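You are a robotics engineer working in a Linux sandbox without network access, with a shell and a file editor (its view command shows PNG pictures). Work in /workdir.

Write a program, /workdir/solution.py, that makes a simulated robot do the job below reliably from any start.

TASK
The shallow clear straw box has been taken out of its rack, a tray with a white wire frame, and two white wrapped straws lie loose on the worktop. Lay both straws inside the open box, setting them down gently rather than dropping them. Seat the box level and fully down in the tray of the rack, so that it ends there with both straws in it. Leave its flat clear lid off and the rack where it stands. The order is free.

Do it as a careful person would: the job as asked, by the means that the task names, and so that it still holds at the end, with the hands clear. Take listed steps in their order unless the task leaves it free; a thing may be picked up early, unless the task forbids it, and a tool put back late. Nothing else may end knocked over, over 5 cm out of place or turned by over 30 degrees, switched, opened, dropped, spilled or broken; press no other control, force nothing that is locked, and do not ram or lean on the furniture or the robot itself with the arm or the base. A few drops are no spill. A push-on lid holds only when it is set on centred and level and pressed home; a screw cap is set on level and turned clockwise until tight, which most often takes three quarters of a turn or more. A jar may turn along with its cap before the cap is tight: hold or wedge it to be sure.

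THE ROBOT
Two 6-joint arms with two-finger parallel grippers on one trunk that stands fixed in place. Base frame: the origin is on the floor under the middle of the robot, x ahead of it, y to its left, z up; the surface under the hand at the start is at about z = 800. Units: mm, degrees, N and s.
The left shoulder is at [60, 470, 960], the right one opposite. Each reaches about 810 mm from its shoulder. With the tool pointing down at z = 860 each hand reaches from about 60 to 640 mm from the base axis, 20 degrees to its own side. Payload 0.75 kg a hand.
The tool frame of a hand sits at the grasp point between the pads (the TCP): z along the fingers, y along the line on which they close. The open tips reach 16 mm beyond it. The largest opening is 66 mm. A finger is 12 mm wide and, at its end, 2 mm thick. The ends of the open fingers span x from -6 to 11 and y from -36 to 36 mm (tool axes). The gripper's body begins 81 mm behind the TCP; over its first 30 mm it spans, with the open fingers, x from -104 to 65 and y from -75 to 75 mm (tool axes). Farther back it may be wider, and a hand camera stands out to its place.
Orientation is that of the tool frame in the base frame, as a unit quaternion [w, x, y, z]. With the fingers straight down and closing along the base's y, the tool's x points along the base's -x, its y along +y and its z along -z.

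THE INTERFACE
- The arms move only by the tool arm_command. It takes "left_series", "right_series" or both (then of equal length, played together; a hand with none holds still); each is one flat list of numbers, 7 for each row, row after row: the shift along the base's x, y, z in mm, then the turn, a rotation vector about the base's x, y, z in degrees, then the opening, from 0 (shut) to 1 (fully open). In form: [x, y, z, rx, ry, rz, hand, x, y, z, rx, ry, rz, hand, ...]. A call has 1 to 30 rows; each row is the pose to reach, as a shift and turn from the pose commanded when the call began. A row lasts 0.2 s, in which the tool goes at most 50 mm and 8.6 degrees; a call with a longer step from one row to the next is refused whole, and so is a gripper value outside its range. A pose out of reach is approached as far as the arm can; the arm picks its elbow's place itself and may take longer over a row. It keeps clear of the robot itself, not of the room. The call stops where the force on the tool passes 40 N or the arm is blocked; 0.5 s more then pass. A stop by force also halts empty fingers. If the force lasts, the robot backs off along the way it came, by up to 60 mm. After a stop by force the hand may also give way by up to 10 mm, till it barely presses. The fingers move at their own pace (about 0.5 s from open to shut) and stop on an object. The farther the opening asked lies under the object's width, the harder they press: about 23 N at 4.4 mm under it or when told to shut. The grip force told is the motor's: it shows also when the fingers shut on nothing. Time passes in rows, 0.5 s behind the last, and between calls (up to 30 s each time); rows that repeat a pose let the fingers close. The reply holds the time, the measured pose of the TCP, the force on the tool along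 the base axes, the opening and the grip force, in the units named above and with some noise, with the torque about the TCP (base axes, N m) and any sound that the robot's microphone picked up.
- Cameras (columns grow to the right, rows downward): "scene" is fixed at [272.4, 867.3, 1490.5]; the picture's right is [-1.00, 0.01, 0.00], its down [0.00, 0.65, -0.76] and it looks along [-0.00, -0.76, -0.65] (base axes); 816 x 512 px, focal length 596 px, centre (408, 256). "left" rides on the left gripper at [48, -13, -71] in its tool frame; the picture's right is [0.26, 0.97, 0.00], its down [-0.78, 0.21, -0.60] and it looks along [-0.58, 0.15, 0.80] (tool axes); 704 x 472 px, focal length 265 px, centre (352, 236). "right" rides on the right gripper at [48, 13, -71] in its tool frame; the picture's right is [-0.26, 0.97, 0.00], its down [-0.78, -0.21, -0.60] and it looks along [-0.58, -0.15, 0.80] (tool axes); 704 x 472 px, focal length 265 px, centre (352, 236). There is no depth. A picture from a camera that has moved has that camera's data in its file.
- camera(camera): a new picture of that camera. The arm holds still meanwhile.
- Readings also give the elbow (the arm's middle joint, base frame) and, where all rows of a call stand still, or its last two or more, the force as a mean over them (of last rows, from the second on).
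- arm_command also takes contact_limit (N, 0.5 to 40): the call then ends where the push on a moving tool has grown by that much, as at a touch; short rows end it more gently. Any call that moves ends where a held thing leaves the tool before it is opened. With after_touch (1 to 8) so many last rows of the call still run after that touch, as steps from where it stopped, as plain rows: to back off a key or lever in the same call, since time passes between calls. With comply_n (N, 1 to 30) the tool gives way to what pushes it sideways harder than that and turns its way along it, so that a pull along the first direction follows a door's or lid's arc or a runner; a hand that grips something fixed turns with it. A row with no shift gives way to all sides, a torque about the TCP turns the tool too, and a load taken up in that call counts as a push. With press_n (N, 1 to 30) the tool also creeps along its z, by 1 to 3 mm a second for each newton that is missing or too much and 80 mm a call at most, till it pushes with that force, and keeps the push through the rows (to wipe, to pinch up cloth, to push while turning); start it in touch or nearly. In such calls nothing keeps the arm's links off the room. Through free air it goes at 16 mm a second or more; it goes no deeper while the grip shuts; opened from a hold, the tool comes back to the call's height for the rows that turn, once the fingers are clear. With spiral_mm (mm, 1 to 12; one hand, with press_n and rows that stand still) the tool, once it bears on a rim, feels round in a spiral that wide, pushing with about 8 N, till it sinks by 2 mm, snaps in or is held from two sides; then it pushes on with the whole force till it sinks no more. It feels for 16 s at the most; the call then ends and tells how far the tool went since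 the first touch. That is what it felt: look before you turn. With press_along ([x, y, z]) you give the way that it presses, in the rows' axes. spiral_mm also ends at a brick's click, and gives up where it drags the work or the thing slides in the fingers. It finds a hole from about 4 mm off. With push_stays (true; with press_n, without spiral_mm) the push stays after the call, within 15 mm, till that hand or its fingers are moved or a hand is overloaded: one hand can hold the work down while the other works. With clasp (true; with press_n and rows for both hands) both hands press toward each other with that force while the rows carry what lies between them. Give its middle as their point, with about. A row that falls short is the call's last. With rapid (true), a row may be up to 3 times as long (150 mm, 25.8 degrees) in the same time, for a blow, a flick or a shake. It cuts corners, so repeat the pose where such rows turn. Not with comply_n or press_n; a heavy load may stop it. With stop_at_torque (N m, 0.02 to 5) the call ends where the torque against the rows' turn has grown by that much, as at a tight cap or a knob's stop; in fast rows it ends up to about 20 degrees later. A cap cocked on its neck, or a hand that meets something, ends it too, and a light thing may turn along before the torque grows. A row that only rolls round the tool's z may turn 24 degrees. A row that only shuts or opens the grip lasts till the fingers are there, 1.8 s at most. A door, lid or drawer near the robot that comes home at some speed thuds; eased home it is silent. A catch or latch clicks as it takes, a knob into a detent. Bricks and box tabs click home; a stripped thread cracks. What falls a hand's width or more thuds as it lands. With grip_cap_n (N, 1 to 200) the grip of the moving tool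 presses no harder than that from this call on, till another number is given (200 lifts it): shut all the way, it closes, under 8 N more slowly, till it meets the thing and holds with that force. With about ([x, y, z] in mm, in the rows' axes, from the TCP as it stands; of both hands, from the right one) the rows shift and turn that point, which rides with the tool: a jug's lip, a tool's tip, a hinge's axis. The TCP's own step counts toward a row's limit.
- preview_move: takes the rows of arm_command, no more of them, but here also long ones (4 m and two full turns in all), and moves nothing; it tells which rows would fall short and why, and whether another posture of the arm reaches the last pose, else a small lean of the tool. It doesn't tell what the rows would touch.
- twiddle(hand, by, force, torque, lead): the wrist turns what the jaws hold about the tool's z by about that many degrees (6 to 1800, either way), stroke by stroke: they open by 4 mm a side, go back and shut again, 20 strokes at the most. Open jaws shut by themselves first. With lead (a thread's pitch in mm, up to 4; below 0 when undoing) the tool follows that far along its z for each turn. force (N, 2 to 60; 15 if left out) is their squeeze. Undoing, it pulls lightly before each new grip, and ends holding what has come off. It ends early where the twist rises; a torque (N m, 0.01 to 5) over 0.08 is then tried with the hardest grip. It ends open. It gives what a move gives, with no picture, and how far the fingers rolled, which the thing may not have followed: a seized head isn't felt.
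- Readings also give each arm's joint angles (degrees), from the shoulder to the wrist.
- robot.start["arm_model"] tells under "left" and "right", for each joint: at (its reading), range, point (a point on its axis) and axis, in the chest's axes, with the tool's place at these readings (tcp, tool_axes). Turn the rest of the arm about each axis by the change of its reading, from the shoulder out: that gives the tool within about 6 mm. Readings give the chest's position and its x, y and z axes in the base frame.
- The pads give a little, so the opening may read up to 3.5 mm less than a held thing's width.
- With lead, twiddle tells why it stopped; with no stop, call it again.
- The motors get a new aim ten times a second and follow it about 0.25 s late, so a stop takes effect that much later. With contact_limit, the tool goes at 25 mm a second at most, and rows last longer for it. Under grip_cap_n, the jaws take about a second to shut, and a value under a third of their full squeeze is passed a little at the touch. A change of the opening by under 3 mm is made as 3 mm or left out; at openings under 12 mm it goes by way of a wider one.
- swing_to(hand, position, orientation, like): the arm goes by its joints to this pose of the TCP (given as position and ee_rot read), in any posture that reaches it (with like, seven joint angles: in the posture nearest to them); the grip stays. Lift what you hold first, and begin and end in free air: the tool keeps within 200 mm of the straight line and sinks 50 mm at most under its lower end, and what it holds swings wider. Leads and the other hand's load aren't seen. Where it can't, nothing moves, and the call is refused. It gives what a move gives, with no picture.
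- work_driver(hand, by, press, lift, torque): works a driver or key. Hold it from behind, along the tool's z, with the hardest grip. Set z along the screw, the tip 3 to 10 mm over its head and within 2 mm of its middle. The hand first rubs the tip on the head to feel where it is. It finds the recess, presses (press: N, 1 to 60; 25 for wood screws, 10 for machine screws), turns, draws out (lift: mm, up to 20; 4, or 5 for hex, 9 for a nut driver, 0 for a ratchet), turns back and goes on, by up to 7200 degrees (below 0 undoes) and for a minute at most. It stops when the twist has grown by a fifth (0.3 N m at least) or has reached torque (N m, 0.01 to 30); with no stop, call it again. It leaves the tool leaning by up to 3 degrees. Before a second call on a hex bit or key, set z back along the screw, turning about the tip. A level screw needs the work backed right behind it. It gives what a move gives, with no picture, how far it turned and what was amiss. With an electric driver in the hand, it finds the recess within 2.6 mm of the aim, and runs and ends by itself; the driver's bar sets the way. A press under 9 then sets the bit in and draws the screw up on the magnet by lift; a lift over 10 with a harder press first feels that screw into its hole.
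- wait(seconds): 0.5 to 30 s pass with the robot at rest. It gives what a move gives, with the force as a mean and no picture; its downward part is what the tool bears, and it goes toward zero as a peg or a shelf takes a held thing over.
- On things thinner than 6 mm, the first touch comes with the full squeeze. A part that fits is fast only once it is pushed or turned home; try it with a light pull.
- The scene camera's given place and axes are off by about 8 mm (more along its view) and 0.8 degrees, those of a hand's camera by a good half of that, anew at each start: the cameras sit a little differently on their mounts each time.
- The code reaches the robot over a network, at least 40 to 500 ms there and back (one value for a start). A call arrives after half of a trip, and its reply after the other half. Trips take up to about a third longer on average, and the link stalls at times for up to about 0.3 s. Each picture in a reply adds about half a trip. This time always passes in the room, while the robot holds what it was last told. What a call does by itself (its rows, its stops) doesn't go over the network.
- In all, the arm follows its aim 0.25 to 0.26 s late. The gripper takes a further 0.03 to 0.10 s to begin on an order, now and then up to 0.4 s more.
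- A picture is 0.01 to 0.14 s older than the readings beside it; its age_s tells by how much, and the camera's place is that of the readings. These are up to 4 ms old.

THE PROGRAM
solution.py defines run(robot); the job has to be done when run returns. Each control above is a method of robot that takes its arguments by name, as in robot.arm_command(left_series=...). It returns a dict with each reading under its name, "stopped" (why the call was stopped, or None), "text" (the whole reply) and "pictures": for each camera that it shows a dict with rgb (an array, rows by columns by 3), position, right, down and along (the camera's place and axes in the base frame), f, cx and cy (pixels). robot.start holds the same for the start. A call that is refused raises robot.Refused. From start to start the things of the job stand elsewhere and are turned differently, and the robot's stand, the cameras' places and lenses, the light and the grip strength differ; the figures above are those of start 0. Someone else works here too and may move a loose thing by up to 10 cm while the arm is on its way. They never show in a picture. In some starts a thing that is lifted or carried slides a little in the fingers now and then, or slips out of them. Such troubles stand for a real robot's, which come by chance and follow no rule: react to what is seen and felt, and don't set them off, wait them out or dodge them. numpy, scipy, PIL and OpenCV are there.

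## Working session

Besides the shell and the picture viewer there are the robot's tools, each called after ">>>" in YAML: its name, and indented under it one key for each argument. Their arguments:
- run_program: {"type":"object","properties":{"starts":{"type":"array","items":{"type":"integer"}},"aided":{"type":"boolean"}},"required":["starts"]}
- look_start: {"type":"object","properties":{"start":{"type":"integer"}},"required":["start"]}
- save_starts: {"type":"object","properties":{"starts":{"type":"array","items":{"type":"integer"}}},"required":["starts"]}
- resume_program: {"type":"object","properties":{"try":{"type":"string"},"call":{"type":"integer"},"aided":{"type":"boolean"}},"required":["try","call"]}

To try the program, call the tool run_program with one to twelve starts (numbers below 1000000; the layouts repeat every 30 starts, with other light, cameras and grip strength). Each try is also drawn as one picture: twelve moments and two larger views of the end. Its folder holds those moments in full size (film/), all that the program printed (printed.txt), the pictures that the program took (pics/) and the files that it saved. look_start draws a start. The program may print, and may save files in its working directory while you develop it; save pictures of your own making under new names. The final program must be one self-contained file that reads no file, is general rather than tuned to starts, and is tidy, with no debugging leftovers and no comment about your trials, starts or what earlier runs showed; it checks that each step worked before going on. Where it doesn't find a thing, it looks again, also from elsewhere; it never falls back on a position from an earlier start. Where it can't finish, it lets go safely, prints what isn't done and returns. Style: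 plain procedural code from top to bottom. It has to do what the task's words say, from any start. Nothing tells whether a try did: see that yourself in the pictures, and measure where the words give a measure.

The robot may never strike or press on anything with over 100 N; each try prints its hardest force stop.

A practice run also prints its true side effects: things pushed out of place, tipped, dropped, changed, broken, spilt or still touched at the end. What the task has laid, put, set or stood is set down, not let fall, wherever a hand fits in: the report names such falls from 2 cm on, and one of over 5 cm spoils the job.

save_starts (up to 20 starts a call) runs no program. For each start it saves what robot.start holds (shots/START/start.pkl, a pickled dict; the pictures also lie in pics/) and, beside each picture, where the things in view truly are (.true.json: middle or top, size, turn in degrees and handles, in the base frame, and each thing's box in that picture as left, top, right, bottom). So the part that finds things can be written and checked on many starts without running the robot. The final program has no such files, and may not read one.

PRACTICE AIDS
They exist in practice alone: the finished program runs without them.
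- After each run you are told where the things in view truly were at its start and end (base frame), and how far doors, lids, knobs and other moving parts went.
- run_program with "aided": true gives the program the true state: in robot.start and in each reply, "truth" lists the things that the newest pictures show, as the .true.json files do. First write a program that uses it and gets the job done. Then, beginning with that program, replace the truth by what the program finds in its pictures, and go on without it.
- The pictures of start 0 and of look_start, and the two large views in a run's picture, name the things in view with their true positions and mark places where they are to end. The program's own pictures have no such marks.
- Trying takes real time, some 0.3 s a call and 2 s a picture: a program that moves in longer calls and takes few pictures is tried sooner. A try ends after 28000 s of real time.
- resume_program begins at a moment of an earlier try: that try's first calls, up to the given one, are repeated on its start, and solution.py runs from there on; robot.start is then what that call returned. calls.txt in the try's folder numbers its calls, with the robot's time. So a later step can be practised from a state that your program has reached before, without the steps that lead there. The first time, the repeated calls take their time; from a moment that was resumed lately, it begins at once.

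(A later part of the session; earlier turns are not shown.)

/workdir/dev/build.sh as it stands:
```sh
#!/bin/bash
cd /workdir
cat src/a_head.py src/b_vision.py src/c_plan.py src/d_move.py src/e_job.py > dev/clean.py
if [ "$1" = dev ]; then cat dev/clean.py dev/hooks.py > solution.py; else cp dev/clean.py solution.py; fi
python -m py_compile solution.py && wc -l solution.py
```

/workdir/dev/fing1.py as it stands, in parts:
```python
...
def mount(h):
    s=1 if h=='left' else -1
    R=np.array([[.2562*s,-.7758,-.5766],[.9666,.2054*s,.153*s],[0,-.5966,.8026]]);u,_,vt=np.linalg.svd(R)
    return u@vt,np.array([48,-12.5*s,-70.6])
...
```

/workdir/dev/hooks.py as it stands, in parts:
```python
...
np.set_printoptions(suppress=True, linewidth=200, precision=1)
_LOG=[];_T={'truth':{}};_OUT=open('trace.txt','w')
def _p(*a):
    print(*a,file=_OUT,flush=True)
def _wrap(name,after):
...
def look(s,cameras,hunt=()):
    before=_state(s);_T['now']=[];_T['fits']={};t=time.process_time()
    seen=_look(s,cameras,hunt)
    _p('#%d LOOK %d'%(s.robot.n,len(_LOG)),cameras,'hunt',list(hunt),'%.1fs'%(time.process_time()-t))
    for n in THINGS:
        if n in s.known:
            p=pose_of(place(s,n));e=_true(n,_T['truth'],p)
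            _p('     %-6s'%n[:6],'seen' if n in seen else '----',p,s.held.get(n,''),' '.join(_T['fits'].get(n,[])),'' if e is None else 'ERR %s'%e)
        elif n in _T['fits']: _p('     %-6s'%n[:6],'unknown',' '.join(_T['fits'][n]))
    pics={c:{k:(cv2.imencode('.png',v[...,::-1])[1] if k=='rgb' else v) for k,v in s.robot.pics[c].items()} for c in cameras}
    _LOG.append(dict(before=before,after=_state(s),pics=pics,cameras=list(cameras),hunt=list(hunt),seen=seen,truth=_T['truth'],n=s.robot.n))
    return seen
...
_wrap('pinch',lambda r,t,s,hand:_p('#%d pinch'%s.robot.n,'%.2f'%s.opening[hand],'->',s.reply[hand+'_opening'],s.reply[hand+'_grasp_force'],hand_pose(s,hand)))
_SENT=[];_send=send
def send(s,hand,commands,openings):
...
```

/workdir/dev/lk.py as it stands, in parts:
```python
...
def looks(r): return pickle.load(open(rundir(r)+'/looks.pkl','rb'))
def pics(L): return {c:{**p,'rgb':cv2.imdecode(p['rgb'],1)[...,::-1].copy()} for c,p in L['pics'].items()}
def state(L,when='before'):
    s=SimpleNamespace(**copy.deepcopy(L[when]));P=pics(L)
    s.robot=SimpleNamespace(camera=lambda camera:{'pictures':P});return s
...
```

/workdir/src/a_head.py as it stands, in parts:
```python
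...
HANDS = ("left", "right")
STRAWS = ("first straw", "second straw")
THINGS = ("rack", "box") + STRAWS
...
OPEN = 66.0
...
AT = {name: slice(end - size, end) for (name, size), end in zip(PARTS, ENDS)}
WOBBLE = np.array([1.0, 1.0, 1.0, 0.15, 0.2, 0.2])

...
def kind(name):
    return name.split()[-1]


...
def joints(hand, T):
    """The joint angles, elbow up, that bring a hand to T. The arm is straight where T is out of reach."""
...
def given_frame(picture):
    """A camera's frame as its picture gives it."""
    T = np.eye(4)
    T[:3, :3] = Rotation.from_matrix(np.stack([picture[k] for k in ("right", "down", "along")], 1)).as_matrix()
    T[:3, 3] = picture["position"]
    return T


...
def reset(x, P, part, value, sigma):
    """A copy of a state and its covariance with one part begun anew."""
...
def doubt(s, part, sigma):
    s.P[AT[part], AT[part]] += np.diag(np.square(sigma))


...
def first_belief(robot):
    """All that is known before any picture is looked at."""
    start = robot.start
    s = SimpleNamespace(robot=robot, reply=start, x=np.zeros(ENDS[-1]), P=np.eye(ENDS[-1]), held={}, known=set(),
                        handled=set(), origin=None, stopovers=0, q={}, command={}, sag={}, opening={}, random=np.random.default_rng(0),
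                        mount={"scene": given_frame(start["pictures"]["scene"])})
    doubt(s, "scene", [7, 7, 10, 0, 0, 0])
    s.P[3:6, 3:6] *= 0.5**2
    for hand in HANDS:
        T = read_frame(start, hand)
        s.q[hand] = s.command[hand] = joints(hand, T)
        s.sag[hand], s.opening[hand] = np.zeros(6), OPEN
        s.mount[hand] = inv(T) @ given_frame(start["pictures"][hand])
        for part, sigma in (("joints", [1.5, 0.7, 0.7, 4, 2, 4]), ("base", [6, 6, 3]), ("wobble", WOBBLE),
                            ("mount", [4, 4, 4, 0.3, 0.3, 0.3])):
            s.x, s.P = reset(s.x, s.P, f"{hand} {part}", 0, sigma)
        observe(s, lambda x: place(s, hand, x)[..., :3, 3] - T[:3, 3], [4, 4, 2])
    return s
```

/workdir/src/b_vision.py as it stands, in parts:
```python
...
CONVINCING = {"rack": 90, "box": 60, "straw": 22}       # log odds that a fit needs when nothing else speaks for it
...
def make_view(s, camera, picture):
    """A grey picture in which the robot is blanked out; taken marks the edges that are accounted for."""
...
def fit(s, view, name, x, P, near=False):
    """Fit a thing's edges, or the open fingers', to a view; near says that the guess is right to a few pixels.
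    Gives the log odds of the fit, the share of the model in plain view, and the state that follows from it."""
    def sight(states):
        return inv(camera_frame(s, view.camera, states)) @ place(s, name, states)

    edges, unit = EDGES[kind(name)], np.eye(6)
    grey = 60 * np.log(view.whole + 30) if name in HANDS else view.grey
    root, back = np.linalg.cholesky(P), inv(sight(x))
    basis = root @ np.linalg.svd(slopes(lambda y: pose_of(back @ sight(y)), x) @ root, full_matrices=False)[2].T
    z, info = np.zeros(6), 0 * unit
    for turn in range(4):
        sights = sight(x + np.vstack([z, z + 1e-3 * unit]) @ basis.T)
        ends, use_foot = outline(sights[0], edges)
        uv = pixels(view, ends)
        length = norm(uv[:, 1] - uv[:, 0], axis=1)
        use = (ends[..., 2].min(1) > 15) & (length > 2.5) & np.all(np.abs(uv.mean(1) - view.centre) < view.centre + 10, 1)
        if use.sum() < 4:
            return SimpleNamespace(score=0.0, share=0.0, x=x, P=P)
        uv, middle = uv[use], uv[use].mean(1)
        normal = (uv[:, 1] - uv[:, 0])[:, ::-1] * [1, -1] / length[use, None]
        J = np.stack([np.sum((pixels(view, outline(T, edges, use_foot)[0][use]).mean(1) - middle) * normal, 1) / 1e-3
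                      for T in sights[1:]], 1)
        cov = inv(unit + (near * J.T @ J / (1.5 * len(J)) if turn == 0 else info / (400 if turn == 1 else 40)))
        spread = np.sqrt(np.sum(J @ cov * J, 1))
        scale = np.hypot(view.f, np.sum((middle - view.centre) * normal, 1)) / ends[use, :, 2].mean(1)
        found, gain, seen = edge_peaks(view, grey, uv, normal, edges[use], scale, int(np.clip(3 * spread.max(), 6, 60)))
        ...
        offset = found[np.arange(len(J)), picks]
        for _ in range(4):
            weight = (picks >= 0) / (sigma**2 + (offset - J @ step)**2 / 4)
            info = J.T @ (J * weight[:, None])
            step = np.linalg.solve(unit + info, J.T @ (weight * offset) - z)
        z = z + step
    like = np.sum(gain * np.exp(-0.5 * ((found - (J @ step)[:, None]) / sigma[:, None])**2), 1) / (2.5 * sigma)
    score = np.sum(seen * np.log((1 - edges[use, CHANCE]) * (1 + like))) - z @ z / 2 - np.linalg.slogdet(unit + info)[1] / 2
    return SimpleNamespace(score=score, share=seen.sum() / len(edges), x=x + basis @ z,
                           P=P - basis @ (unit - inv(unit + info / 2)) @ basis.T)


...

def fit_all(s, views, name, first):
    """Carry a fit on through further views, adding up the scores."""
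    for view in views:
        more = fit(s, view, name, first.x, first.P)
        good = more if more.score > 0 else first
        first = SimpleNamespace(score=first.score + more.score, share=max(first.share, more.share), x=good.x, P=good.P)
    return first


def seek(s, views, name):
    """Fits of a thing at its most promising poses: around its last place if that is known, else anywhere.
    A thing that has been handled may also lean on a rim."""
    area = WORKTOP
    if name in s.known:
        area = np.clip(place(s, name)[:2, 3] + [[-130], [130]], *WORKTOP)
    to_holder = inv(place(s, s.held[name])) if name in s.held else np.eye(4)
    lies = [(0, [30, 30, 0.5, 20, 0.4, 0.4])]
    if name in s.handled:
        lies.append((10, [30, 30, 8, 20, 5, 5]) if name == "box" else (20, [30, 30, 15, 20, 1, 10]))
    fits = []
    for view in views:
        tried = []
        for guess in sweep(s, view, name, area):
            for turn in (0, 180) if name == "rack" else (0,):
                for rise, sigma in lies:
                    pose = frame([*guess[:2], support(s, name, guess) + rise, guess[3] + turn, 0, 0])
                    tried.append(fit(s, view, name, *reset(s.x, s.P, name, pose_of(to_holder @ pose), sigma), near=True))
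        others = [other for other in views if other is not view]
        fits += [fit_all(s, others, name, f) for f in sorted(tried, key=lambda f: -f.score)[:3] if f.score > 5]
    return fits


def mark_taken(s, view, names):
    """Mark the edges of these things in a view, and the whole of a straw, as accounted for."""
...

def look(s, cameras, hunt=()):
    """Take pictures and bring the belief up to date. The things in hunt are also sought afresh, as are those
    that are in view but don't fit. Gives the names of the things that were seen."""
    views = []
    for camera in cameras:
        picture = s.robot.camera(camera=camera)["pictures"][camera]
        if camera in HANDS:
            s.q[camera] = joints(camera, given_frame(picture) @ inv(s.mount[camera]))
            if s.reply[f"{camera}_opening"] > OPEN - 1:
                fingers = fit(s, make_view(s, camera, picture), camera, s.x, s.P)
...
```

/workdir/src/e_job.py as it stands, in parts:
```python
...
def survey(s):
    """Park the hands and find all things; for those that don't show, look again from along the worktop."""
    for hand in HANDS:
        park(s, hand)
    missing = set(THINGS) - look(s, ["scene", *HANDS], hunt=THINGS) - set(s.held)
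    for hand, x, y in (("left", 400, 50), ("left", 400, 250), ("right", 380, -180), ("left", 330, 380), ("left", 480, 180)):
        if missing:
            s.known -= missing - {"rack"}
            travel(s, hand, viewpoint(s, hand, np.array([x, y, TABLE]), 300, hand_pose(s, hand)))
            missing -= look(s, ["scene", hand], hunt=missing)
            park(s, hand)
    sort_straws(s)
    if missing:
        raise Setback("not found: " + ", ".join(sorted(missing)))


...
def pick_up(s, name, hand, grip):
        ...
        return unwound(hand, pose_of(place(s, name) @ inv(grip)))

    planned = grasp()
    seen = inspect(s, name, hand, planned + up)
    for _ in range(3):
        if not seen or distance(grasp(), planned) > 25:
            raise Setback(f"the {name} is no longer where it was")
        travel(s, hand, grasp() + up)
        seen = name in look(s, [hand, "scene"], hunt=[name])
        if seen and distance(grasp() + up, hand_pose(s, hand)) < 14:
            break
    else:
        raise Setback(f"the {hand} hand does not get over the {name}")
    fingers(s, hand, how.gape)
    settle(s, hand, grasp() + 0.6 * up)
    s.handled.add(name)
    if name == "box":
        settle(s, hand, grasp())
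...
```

```bash
cd /workdir && export OMP_NUM_THREADS=1 OPENBLAS_NUM_THREADS=1 && head -28 runs/022_start15/trace.txt | cut -c1-200; python dev/lk.py 22:0l,1l,2l,2s 8:2l,0l
```

```text
#1 move l [ 247.6  142.8 1080.    -0.1    0.3    0.6] err [ 1.  -0.9 -2.1  0.   0.   0.2]  F [4.8, -8.4, 4.1] op 66.0 0.0 t 2.6
#2 move r [ 271.  -222.2 1126.1   -0.     0.3   -0.5] err [ 0.9  1.7 -1.4 -0.   0.2 -0.3]  F [5.0, 7.3, 5.3] op 66.0 0.1 t 5.2
#3 move l [ 230.  400. 1090.  -55.  -15.    0.] err [-1.2  1.   6.1  0.3 -0.3 -1.5]  F [2.9, -2.5, 0.0] op 66.0 0.0 t 9.1
#4 move r [ 230. -400. 1090.   55.  -15.    0.] err [-2.2 -1.9  4.   0.1 -0.2  0.8]  F [2.7, 3.1, 0.2] op 66.0 0.0 t 12.7
#7 LOOK 0 ['scene', 'left', 'right'] hunt ['rack', 'box', 'first straw', 'second straw'] 15.9s
     rack   seen [ 344.5 -292.1  799.6   93.     0.     0.1]  319 334 316 1 2 7 320 181 109 ERR [ 1.5 -0.1 -0.4 -0.   0. ]
     box    seen [293.  -94.7 800.5  78.6  -0.4  -0.4]  60 75 73 10 4 -8 -20 -12 -31 ERR [ 3.9 -0.8  0.5 -1.4  0. ]
     first  seen [418.8 234.2 799.9 102.4  -0.   -0. ]  65 65 65 28 28 22 13 14 6 ERR [ 5.8  0.2 -0.1 -0.6  0. ]
     second seen [352.3  90.  799.9  71.5  -0.   -0.3]  32 32 32 9 9 -2 15 12 ERR [ 4.3  1.  -0.1 -0.5  0. ]
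CHOOSE first straw ('3.1', 'left', array([ 0. ,  7. , 15.6, 90. , 15. ,  0. ]), array([ 290.3, -108.5,  804.4,   58.6,   -0.5,   -0.2])) 1.2s
#8 move l [ 412.   209.4  946.6 -167.6   15.    -0. ] err [-9.8 -6.8  0.1 -1.5 -0.2 -1.2]  F [-5.6, 5.8, -4.6] op 66.0 0.1 t 33.8
#10 LOOK 1 ['left', 'scene'] hunt ['first straw'] 0.8s
     rack   seen [ 344.6 -291.8  799.5   93.1    0.1    0.1]  t218/1.0 ERR [ 1.6  0.2 -0.5  0.1  0. ]
     box    seen [292.7 -94.3 800.6  78.5  -0.7  -0.4]  t72/1.0 ERR [ 3.5 -0.5  0.6 -1.5  0. ]
     first  seen [418.2 234.3 799.9 102.4  -0.    0. ]  t38/1.0 11 25 6 27 26 20 ERR [ 5.2  0.3 -0.1 -0.6  0. ]
     second seen [351.6  90.1 799.9  71.7  -0.   -0.3]  t38/1.0 ERR [ 3.6  1.1 -0.1 -0.3  0. ]
#11 move l [ 411.4  232.8  860.6 -167.6   15.    -0. ] err [-1.5 -0.8  1.8  0.1  0.1  0.4]  F [6.3, -6.0, 2.0] op 66.0 0.0 t 37.4
#13 LOOK 2 ['left', 'scene'] hunt ['first straw'] 0.8s
     rack   seen [ 344.5 -291.7  799.6   93.1    0.1    0.1]  t222/1.0 ERR [ 1.5  0.3 -0.4  0.1  0. ]
     box    seen [292.5 -94.3 800.6  78.4  -0.9  -0.4]  t73/1.0 ERR [ 3.3 -0.6  0.6 -1.6  0. ]
     first  seen [417.9 234.2 799.9 102.4  -0.    0. ]  t24/0.7 11 6 5 13 11 9 ERR [ 4.9  0.2 -0.1 -0.6  0. ]
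     second seen [351.4  89.9 799.9  71.7  -0.   -0.4]  t36/1.0 ERR [ 3.4  0.9 -0.1 -0.3  0. ]
#14 fingers l 30 -> 29.9 0.1 [ 409.7  232.   862.1 -167.5   15.     0.3]
#15 move l [ 411.1  232.7  842.6 -167.6   15.    -0. ] err [-2.4  0.6  0.9 -0.3 -0.4 -0.1]  F [-3.7, 2.7, -0.1] op 29.9 0.1 t 41.7
#16 move l [ 411.1  232.7  842.6 -167.6   15.    -0. ] err [ 0.9  0.3 -0.7 -0.   0.1 -0. ]  F [-6.4, 5.5, -2.1] op 29.9 0.0 t 43.5
#17 move l [ 411.1  232.7  823.7 -167.6   15.    -0. ] err [-0.6 -0.2  1.   0.1  0.1  0.2]  F [-7.6, 5.6, -1.6] op 29.9 0.1 t 45.5
#18 move l [ 411.1  232.7  815.6 -167.6   15.    -0. ] err [ 1.1 -1.3  3.   0.   0.2  0.3] touch F [-2.7, 2.4, 4.5] op 29.9 0.1 t 47.6
#19 move l [ 411.1  232.7  812.5 -167.6   15.    -0. ] err [ 2.5 -2.   5.5 -0.5  0.5  0.7] touch F [1.8, -2.5, 8.9] op 29.9 0.1 t 49.6
```

View /workdir/dev/v.png

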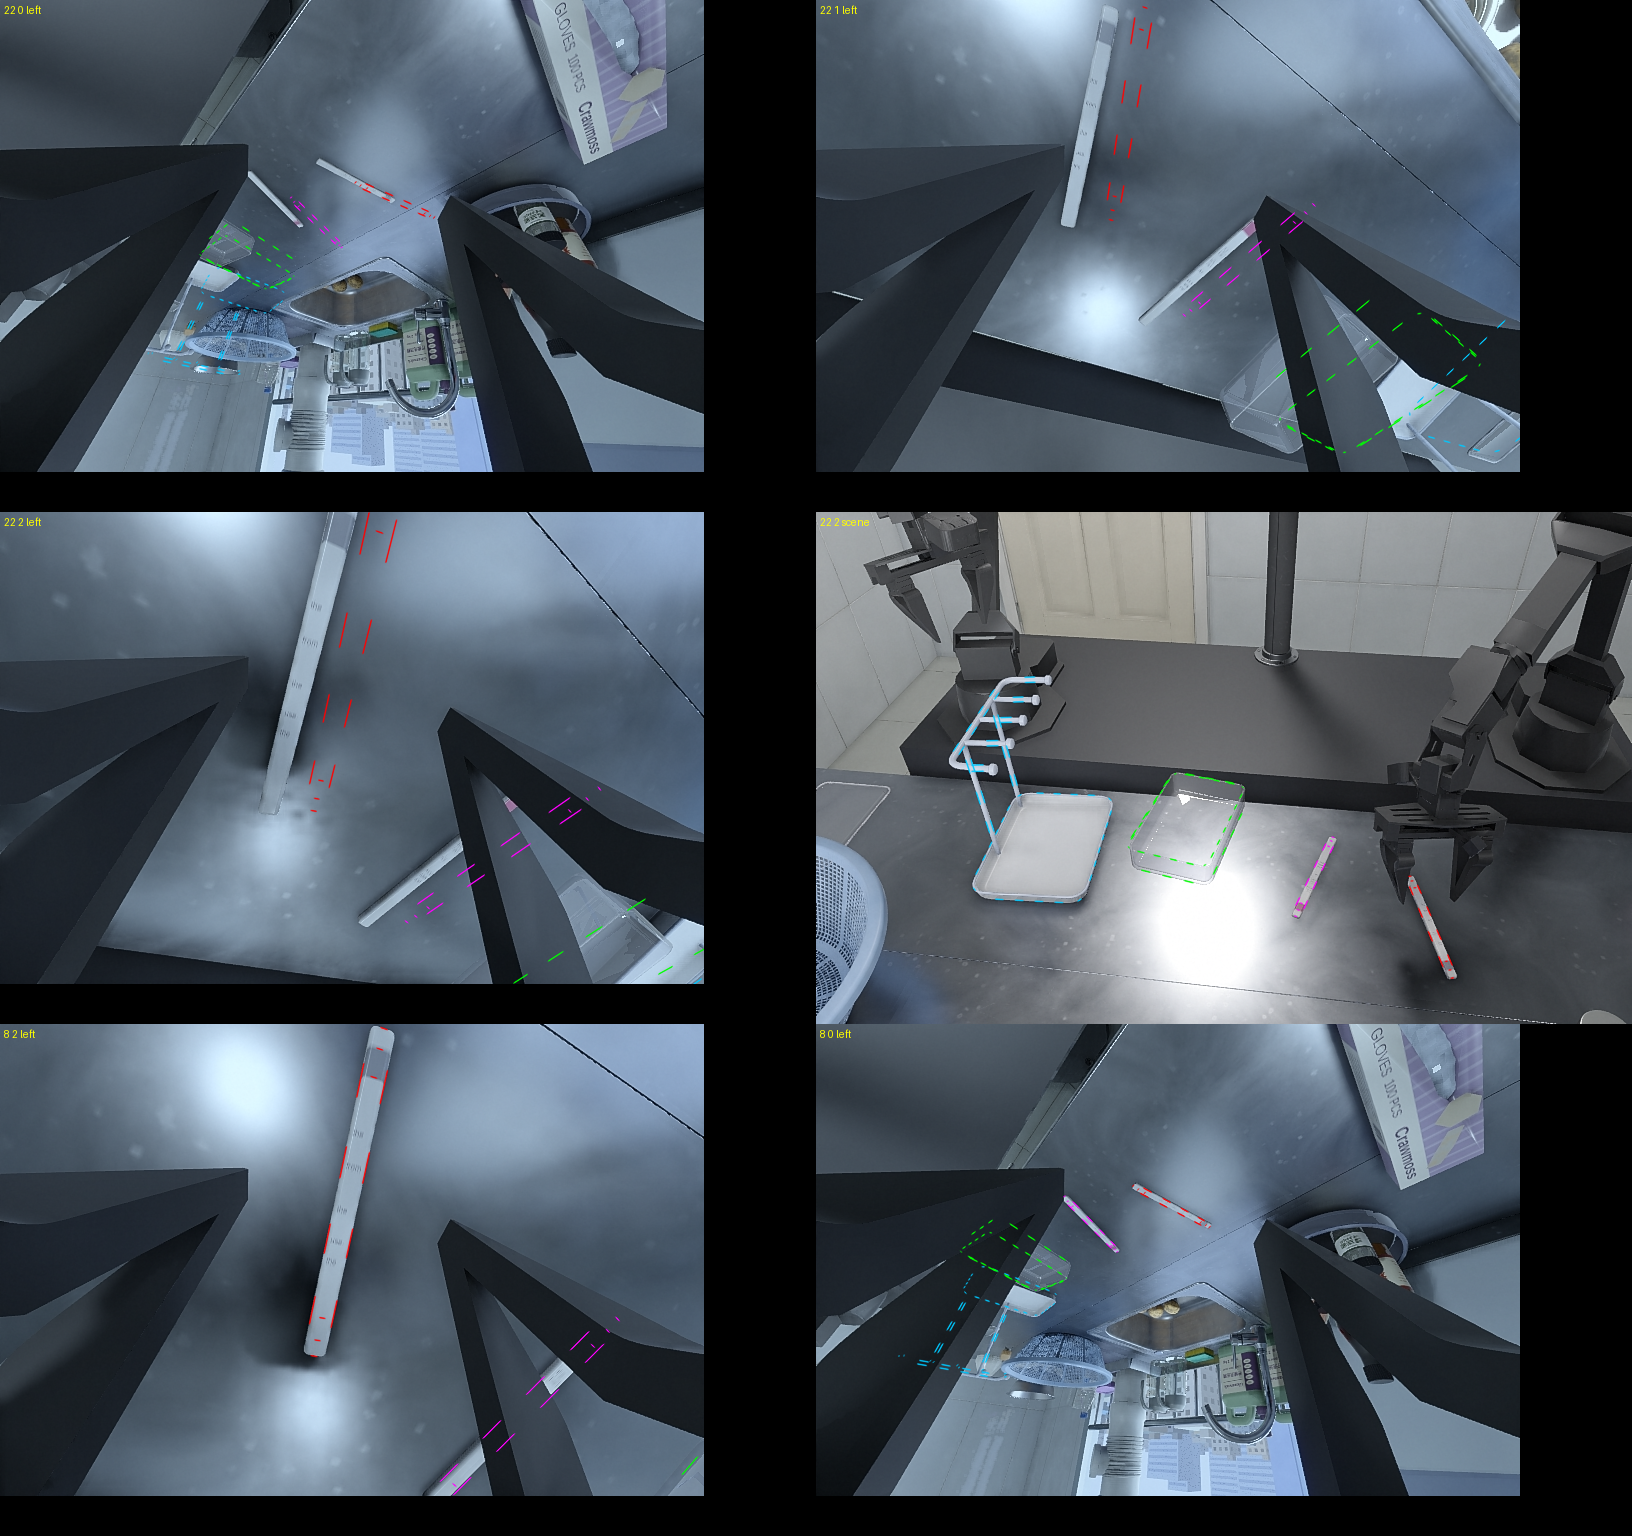

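```bash
cd /workdir && export OMP_NUM_THREADS=1 OPENBLAS_NUM_THREADS=1 && cat > dev/sub.py <<'EOF'
A,B,C,D,E,H=['/workdir/'+f for f in ('src/a_head.py','src/b_vision.py','src/c_plan.py','src/d_move.py','src/e_job.py','dev/hooks.py')]
def sub(path, old, new, count=1):
    t=open(path).read()
    assert t.count(old)>=1,(path,old)
    open(path,'w').write(t.replace(old,new,count))
def between(path,a,b,new):
    t=open(path).read();i=t.index(a);j=t.index(b,i) if b else len(t)
    open(path,'w').write(t[:i]+new+t[j:])
EOF
python - <<'EOF'
import sys; sys.path.insert(0,'dev')
from sub import *
sub(A,'''WOBBLE = np''','''AT.update({hand: slice(AT[f"{hand} joints"].start, AT[f"{hand} wobble"].stop) for hand in HANDS})
WOBBLE = np''')
sub(A,'''[4, 4, 2])
    return s''','''[4, 4, 2])
    s.first_P = s.P.copy()
    return s''')
sub(B,'''    Gives the log odds of the fit, the share of the model in plain view, and the state that follows from it."""''',
'''    Gives the log odds of the fit, the share of the model in plain view and, if the fit is clear,
    the camera that saw it and the state that follows from it."""''')
sub(B,"return SimpleNamespace(score=0.0, share=0.0, x=x, P=P)","return SimpleNamespace(score=0.0, share=0.0, by=set(), x=x, P=P)")
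sub(B,'''    return SimpleNamespace(score=score, share=seen.sum() / len(edges), x=x + basis @ z,
                           P=P - basis @ (unit - inv(unit + info / 2)) @ basis.T)''','''    if score < 8:
        return SimpleNamespace(score=score, share=seen.sum() / len(edges), by=set(), x=x, P=P)
    return SimpleNamespace(score=score, share=seen.sum() / len(edges), by={view.camera}, x=x + basis @ z,
                           P=P - basis @ (unit - inv(unit + info / 2)) @ basis.T)''')
between(B,"def fit_all","def seek",'''def fit_all(s, views, name, first):
    """Carry a fit on through further views, adding up the scores."""
    for view in views:
        more = fit(s, view, name, first.x, first.P)
        first = SimpleNamespace(score=first.score + more.score, share=max(first.share, more.share), by=first.by | more.by,
                                x=more.x, P=more.P)
    return first


''')
sub(B,"[:3] if f.score > 5]","[:3] if f.by]")
sub(B,'''def look(s,''','''def realign(s, view):
    """Begin the belief about an arm anew if that explains its camera's picture much better. Tells whether it does."""
    def explain(names, x, P):
        total = 0
        for name in names:
            f = fit(s, view, name, x, P)
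            total, x, P = total + max(f.score, 0), f.x, f.P
        return total, x, P

    hand = view.camera
    names = [name for name in THINGS if name in s.known and hand not in (s.held.get(name), s.held.get(s.held.get(name)))]
    mark_taken(s, view, s.known - set(names))
    x, P = reset(s.x, s.P, hand, 0, np.zeros_like(s.x[AT[hand]]))
    P[AT[hand], AT[hand]] = s.first_P[AT[hand], AT[hand]]
    anew = [explain(names[k:] + names[:k], x, P) for k in range(len(names))]
    total, x, P = max(anew, key=lambda tried: tried[0], default=(0, x, P))
    better = total > 1.3 * explain(names, s.x, s.P)[0] + 25
    if better:
        s.x, s.P = x, P
    return better


def update(s, views, hunt):
    """Fit each thing to the views. The things in hunt are also sought afresh, as are those that are in view
    but don't fit. Gives the cameras that saw each thing."""
    seen = {}
    for name in THINGS:
        in_hand = s.held.get(name) in HANDS
        for view in views:
            mark_taken(s, view, () if in_hand and name in STRAWS else s.known - {name})
        fits, enough = [], CONVINCING[kind(name)]
        if name in s.known:
            doubt(s, name, [0.3, 0.3, 0, 0.15, 0, 0])
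            fits.append(fit_all(s, views, name, SimpleNamespace(score=0.0, share=0.0, by=set(), x=s.x, P=s.P)))
        amiss = fits and fits[0].share > 0.6 and fits[0].score < enough
        if (name in hunt or amiss) and not in_hand:
            fits += [f for f in seek(s, views, name) if f.score > max([enough] + [8 + old.score for old in fits])]
        best = max(fits, key=lambda f: f.score, default=None)
        if best and best.score > enough / 2:
            s.x, s.P, seen[name] = best.x, best.P, best.by
            s.known.add(name)
    return seen


def look(s,''')
between(B,'''    """Take pictures and bring the belief''',None,'''    """Take pictures and bring the belief up to date. Gives the cameras that saw each thing."""
    views = []
    for camera in cameras:
        picture = s.robot.camera(camera=camera)["pictures"][camera]
        if camera in HANDS:
            s.q[camera] = joints(camera, given_frame(picture) @ inv(s.mount[camera]))
            if s.reply[f"{camera}_opening"] > OPEN - 1:
                fingers = fit(s, make_view(s, camera, picture), camera, s.x, s.P)
                if fingers.score > 25:
                    s.x, s.P = fingers.x, fingers.P
        views.append(make_view(s, camera, picture))
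    seen = update(s, views, hunt)
    if any([realign(s, view) for view in views if view.camera in HANDS]):
        seen = update(s, views, hunt)
    return seen


''')
sub(E,'''missing = set(THINGS) - look(s, ["scene", *HANDS], hunt=THINGS) - set(s.held)''','''missing = set(THINGS).difference(look(s, ["scene", *HANDS], hunt=THINGS), s.held)''')
sub(E,'''missing -= look(s, ["scene", hand], hunt=missing)''','''missing = missing.difference(look(s, ["scene", hand], hunt=missing))''')
sub(E,'''seen = name in look(s, [hand, "scene"], hunt=[name])
        if seen and distance''','''seen = look(s, [hand, "scene"], hunt=[name]).get(name, ())
        if hand in seen and distance''')
sub(H,"'seen' if n in seen else '----'","''.join(c[0] if c in seen.get(n,()) else '-' for c in ('scene','left','right'))")
sub(H,"_SENT=[]","_wrap('realign',lambda r,t,s,view:_p('   REALIGN',view.camera,s.x[AT[view.camera]]) if r else None)\n_SENT=[]")
EOF
cat > dev/rp.py <<'EOF'
"""replay looks offline: rp.py RUN first last  (carries the belief's camera part over if -c)"""
import sys; sys.path.insert(0,'/workdir/dev')
import lk; from lk import *
import os; os.chdir('/tmp')
G=vars(lk); exec(open('/workdir/dev/hooks.py').read().replace("open('trace.txt','w')","sys.stdout"),G)
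r=sys.argv[1];LL=looks(r)
for i in map(int,sys.argv[2:]):
    L=LL[i];s=state(L);P=pics(L)
    if not hasattr(s,'first_P'): s.first_P=LL[0]['before']['P']
    s.robot=G['_Robot'](SimpleNamespace(start=None,Refused=None,camera=lambda camera:{'pictures':P,'truth':L['truth']}))
    G['look'](s,L['cameras'],L['hunt']);print('   left',s.x[AT['left']],'\n   right',s.x[AT['right']])
EOF
python dev/rp.py 22 0 1 2 | cut -c1-200; python dev/rp.py 8 0 2 3 8 10| cut -c1-200
```

```text
#3 LOOK 0 ['scene', 'left', 'right'] hunt ['rack', 'box', 'first straw', 'second straw'] 16.9s
     rack   s-r [ 340.8 -293.5  799.6   93.3    0.1    0.1]  319 334 316 1 2 7 320 181 109 ERR [-2.2 -1.5 -0.4  0.3  0. ]
     box    slr [288.1 -96.3 800.4  78.9  -0.6  -0.2]  87 88 86 11 9 24 -7 -2 ERR [-1.  -2.5  0.4 -1.1  0. ]
     first  slr [412.8 233.2 799.7 102.5  -0.1   0. ]  102 102 102 102 102 80 38 ERR [-0.2 -0.8 -0.3 -0.5  0. ]
     second slr [347.3  88.  800.3  71.5   0.   -0.3]  88 82 87 85 81 66 35 30 ERR [-0.7 -1.   0.3 -0.5  0. ]
   left [ 0.4 -0.2  0.   0.7 -2.5  4.1 -5.3  5.7 -1.1 -0.2  0.  -0.1 -0.  -0.  -0. ] 
   right [ 0.1  0.3 -0.2 -0.7  1.3 -0.4 -0.5  0.2  1.5 -0.1 -0.   0.2  0.   0.   0. ]
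   REALIGN left [-1.3 -0.2 -0.2  1.5 -2.2  2.7  0.6  2.9 -1.1 -0.1  0.2 -0.1 -0.   0.   0. ]
#2 LOOK 1 ['left', 'scene'] hunt ['first straw'] 2.0s
     rack   s-- [ 343.9 -290.3  799.5   93.1    0.2    0.2]  t218/1.0 t222/1.0 ERR [ 0.9  1.7 -0.5  0.1  0. ]
     box    sl- [291.8 -92.9 800.4  78.5  -0.7  -0.3]  t71/1.0 t121/1.0 ERR [ 2.6  0.9  0.4 -1.5  0. ]
     first  sl- [417.5 235.5 799.9 102.3  -0.    0. ]  t39/1.0 12 11 27 23 21 22 t90/1.0 77 76 57 77 77 77 ERR [ 4.5  1.5 -0.1 -0.7  0. ]
     second sl- [351.4  91.2 800.2  71.9  -0.1  -0.4]  t38/1.0 t72/1.0 ERR [ 3.3  2.2  0.2 -0.1  0. ]
   left [-1.2 -0.2 -0.1  1.5 -2.5  2.8 -0.5  3.  -1.6 -0.   0.1 -0.2 -0.   0.   0. ] 
   right [ 0.3  0.3 -0.2 -0.7  1.3  0.   2.4  3.1  1.6  0.2 -0.   0.2 -0.   0.   0. ]
   REALIGN left [-1.4 -0.2 -0.1  1.2 -1.6  3.1  2.1  2.1 -1.1  0.1  0.3  0.  -0.  -0.   0. ]
#2 LOOK 2 ['left', 'scene'] hunt ['first straw'] 1.9s
     rack   s-- [ 344.7 -290.   799.5   93.2    0.1    0.2]  t222/1.0 t223/1.0 ERR [ 1.7  2.  -0.5  0.2  0. ]
     box    s-- [292.4 -92.6 800.7  78.5  -1.   -0.3]  t73/1.0 t73/1.0 ERR [ 3.2  1.1  0.7 -1.5  0. ]
     first  sl- [417.1 236.3 799.9 102.3  -0.    0. ]  t24/0.7 11 6 5 13 11 9 t59/0.7 34 34 46 47 46 30 ERR [ 4.1  2.3 -0.1 -0.7  0. ]
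     second sl- [351.   91.5 799.9  71.9  -0.1  -0.4]  t36/1.0 t58/1.0 ERR [ 2.9  2.5 -0.1 -0.1  0. ]
   left [-1.4 -0.2 -0.1  1.4 -1.7  3.1  1.6  2.4 -1.1  0.   0.3 -0.  -0.  -0.   0. ] 
   right [ 0.5  0.3 -0.2 -0.7  1.2  0.1  3.2  2.7  1.5  0.2 -0.   0.1 -0.   0.   0. ]
#3 LOOK 0 ['scene', 'left', 'right'] hunt ['rack', 'box', 'first straw', 'second straw'] 15.9s
     rack   s-r [ 341.2 -293.1  799.6   93.2    0.1    0.1]  332 330 328 8 13 2 329 195 297 ERR [-1.8 -1.1 -0.4  0.2  0. ]
     box    slr [288.6 -95.9 800.3  78.8  -0.5  -0.3]  88 88 11 11 9 25 -13 -20 -24 ERR [-0.5 -2.1  0.3 -1.2  0. ]
     first  slr [413.5 233.4 799.7 102.5  -0.   -0. ]  101 100 100 101 100 91 ERR [ 0.5 -0.6 -0.3 -0.5  0. ]
     second slr [347.8  88.4 800.3  71.4   0.   -0.3]  94 94 93 92 92 91 37 ERR [-0.2 -0.6  0.3 -0.6  0. ]
   left [ 0.3 -0.2  0.   0.9 -2.6  4.  -5.4  4.8 -1.  -0.2 -0.  -0.  -0.  -0.   0. ] 
   right [ 0.2  0.3 -0.2 -0.8  1.2 -0.3 -0.5  0.8  1.5 -0.   0.   0.3  0.   0.   0. ]
#2 LOOK 1 ['left', 'scene'] hunt ['first straw'] 0.9s
     rack   s-- [ 344.4 -291.   799.5   93.2    0.2    0.1]  t222/1.0 ERR [ 1.4  1.  -0.5  0.2  0. ]
     box    s-- [291.8 -93.7 800.2  78.5  -0.9  -0.3]  t74/1.0 ERR [ 2.6 -0.   0.2 -1.5  0. ]
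     first  sl- [417.5 234.9 800.  102.4  -0.1   0. ]  t70/0.9 58 58 47 58 56 31 ERR [ 4.5  0.9 -0.  -0.6  0. ]
     second s-- [351.4  90.4 800.3  71.7   0.   -0.6]  t46/1.0 ERR [ 3.3  1.4  0.3 -0.3  0. ]
   left [-1.6  0.  -0.3  1.7 -3.   2.2 -2.7  7.6 -1.2  0.1  0.9  0.2 -0.   0.   0. ] 
   right [ 0.4  0.4 -0.2 -0.8  1.2 -0.1  2.2  2.4  1.6  0.2 -0.   0.2  0.   0.   0. ]
#2 LOOK 2 ['left', 'scene'] hunt ['box'] 1.2s
     rack   s-- [ 343.8 -289.5  799.3   93.     0.2    0.2]  t228/1.0 ERR [ 0.8  2.5 -0.7 -0.   0. ]
     box    sl- [292.3 -92.4 800.2  78.2  -0.9  -0.2]  t55/0.7 25 25 47 23 20 ERR [ 3.2  1.3  0.2 -1.8  0. ]
     first  --- [ 293.9 -111.   856.6   58.4   -1.    -0. ] left t7/0.4 ERR [ 2.9  1.   0.6 -0.6  1. ]
     second s-- [352.4  91.8 800.4  71.6  -0.   -0.6]  t49/1.0 ERR [ 4.4  2.8  0.4 -0.4  0. ]
   left [-0.9  0.  -0.5  1.9 -3.3  3.  -6.4  4.8 -2.4 -0.8  1.3 -0.4 -0.   0.1  0.1] 
   right [ 0.2  0.3 -0.2 -0.8  1.2  0.1  1.5  4.7  1.3  0.3  0.1  0.2 -0.   0.  -0. ]
#2 LOOK 3 ['left', 'scene'] hunt [] 1.2s
     rack   sl- [ 341.6 -289.5  799.5   93.     0.3    0.3]  t232/1.0 ERR [-1.4  2.5 -0.5  0.   0. ]
     box    s-- [289.9 -91.7 799.9  78.5  -0.6  -0.1]  t43/0.8 40 22 19 ERR [ 0.8  2.1 -0.1 -1.5  0. ]
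     first  s-- [ 292.3 -109.7  803.9   58.6   -6.3   -1. ] box t26/0.9 ERR [ 0.   4.1 -0.1 -0.4  0. ]
     second s-- [ 286.  -104.2  849.5   58.8   -1.3    0.2] left t21/0.5 ERR [-3.   4.7 -3.5 -2.2  3. ]
   left [-1.4  1.  -1.1  2.1 -2.9  2.7 -6.4  8.5  2.6  1.2 -0.8 -0.7 -0.  -0.1 -0.2] 
   right [ 0.1  0.3 -0.3 -0.8  1.4 -0.2  0.4  5.4  1.7  0.3  0.1  0.3  0.   0.  -0. ]
#2 LOOK 4 ['left', 'scene'] hunt ['second straw'] 1.2s
     rack   sl- [ 343.9 -292.8  799.5   93.1    0.3    0.2]  t251/1.0 ERR [ 0.9 -0.8 -0.5  0.1  0. ]
     box    sl- [292.1 -94.8 799.9  79.   -0.5  -0.3]  t177/1.0 ERR [ 3.  -0.9 -0.1 -1.   0. ]
     first  -l- [ 294.5 -113.5  803.7   59.5   -7.5   -1.4] box t13/0.4 ERR [ 2.2  0.2 -0.3  0.5  0. ]
     second sl- [282.1 -91.7 804.   57.2  -0.1   0.3]  t42/0.8 50 43 47 18 14 32 ERR [-14.9  11.3  -0.   -0.8   0. ]
   left [-1.2  0.9 -1.   2.2 -3.   2.8 -5.9  4.4  2.2 -2.6  0.1 -0.1  0.1  0.3  0.2] 
   right [ 0.3  0.4 -0.3 -0.9  1.2 -0.1  1.2  2.   1.8  0.1 -0.   0.3  0.   0.   0. ]
```

```bash
cd /workdir && dev/build.sh dev
```

```text
1218 solution.py
```

>>> run_program:
  starts: [15]
  aided: true

```text
start 15: the program ran to its end; ended at 281 s after 126 calls; force stops 0; side effects: none; picture: runs/023_start15/film.png
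truly, at the start (base frame, mm): wrapped straw middle [348.0, 89.0, 803.0], turned -108.0 degrees; clear straw box middle [289.0, -94.0, 820.0], turned -100.0 degrees; wrapped straw middle [413.0, 234.0, 803.0], turned -77.0 degrees; cup rack top [343.0, -292.0, 804.0], turned 93.0 degrees; cup rack middle [321.0, -293.0, 904.0], turned 93.0 degrees
truly, at the end (base frame, mm): wrapped straw middle [340.0, -274.0, 811.0], turned 74.0 degrees; clear straw box middle [342.0, -288.0, 824.0], turned -86.0 degrees; wrapped straw middle [344.0, -306.0, 811.0], turned -107.0 degrees; cup rack top [343.0, -292.0, 804.0], turned 93.0 degrees; cup rack middle [321.0, -293.0, 904.0], turned 93.0 degrees; glove box middle [450.0, 550.0, 821.0], turned -90.0 degrees; straw box lid middle [330.0, -650.0, 802.0], turned -90.0 degrees; bottle cap middle [616.0, 341.0, 917.0], turned -30.0 degrees
truly, parts that move: top left unit drawer slides from 0 (shut) to 273 (open) mm: 0 at the start, 0 to 0 on the way, 0 at the end; turntable tray turns from 0 (shut) to 360 (open) degrees: -0 at the start, -0 to -0 on the way, -0 at the end; left sink cupboard door turns from 0 (shut) to 108 (open) degrees: 0 at the start, 0 to 0 on the way, 0 at the end; right sink cupboard door turns from 0 (shut) to 108 (open) degrees: 0 at the start, 0 to 0 on the way, 0 at the end
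Setback: the second straw is no longer where it was
Both straws lie in the box, and the box is seated.
```

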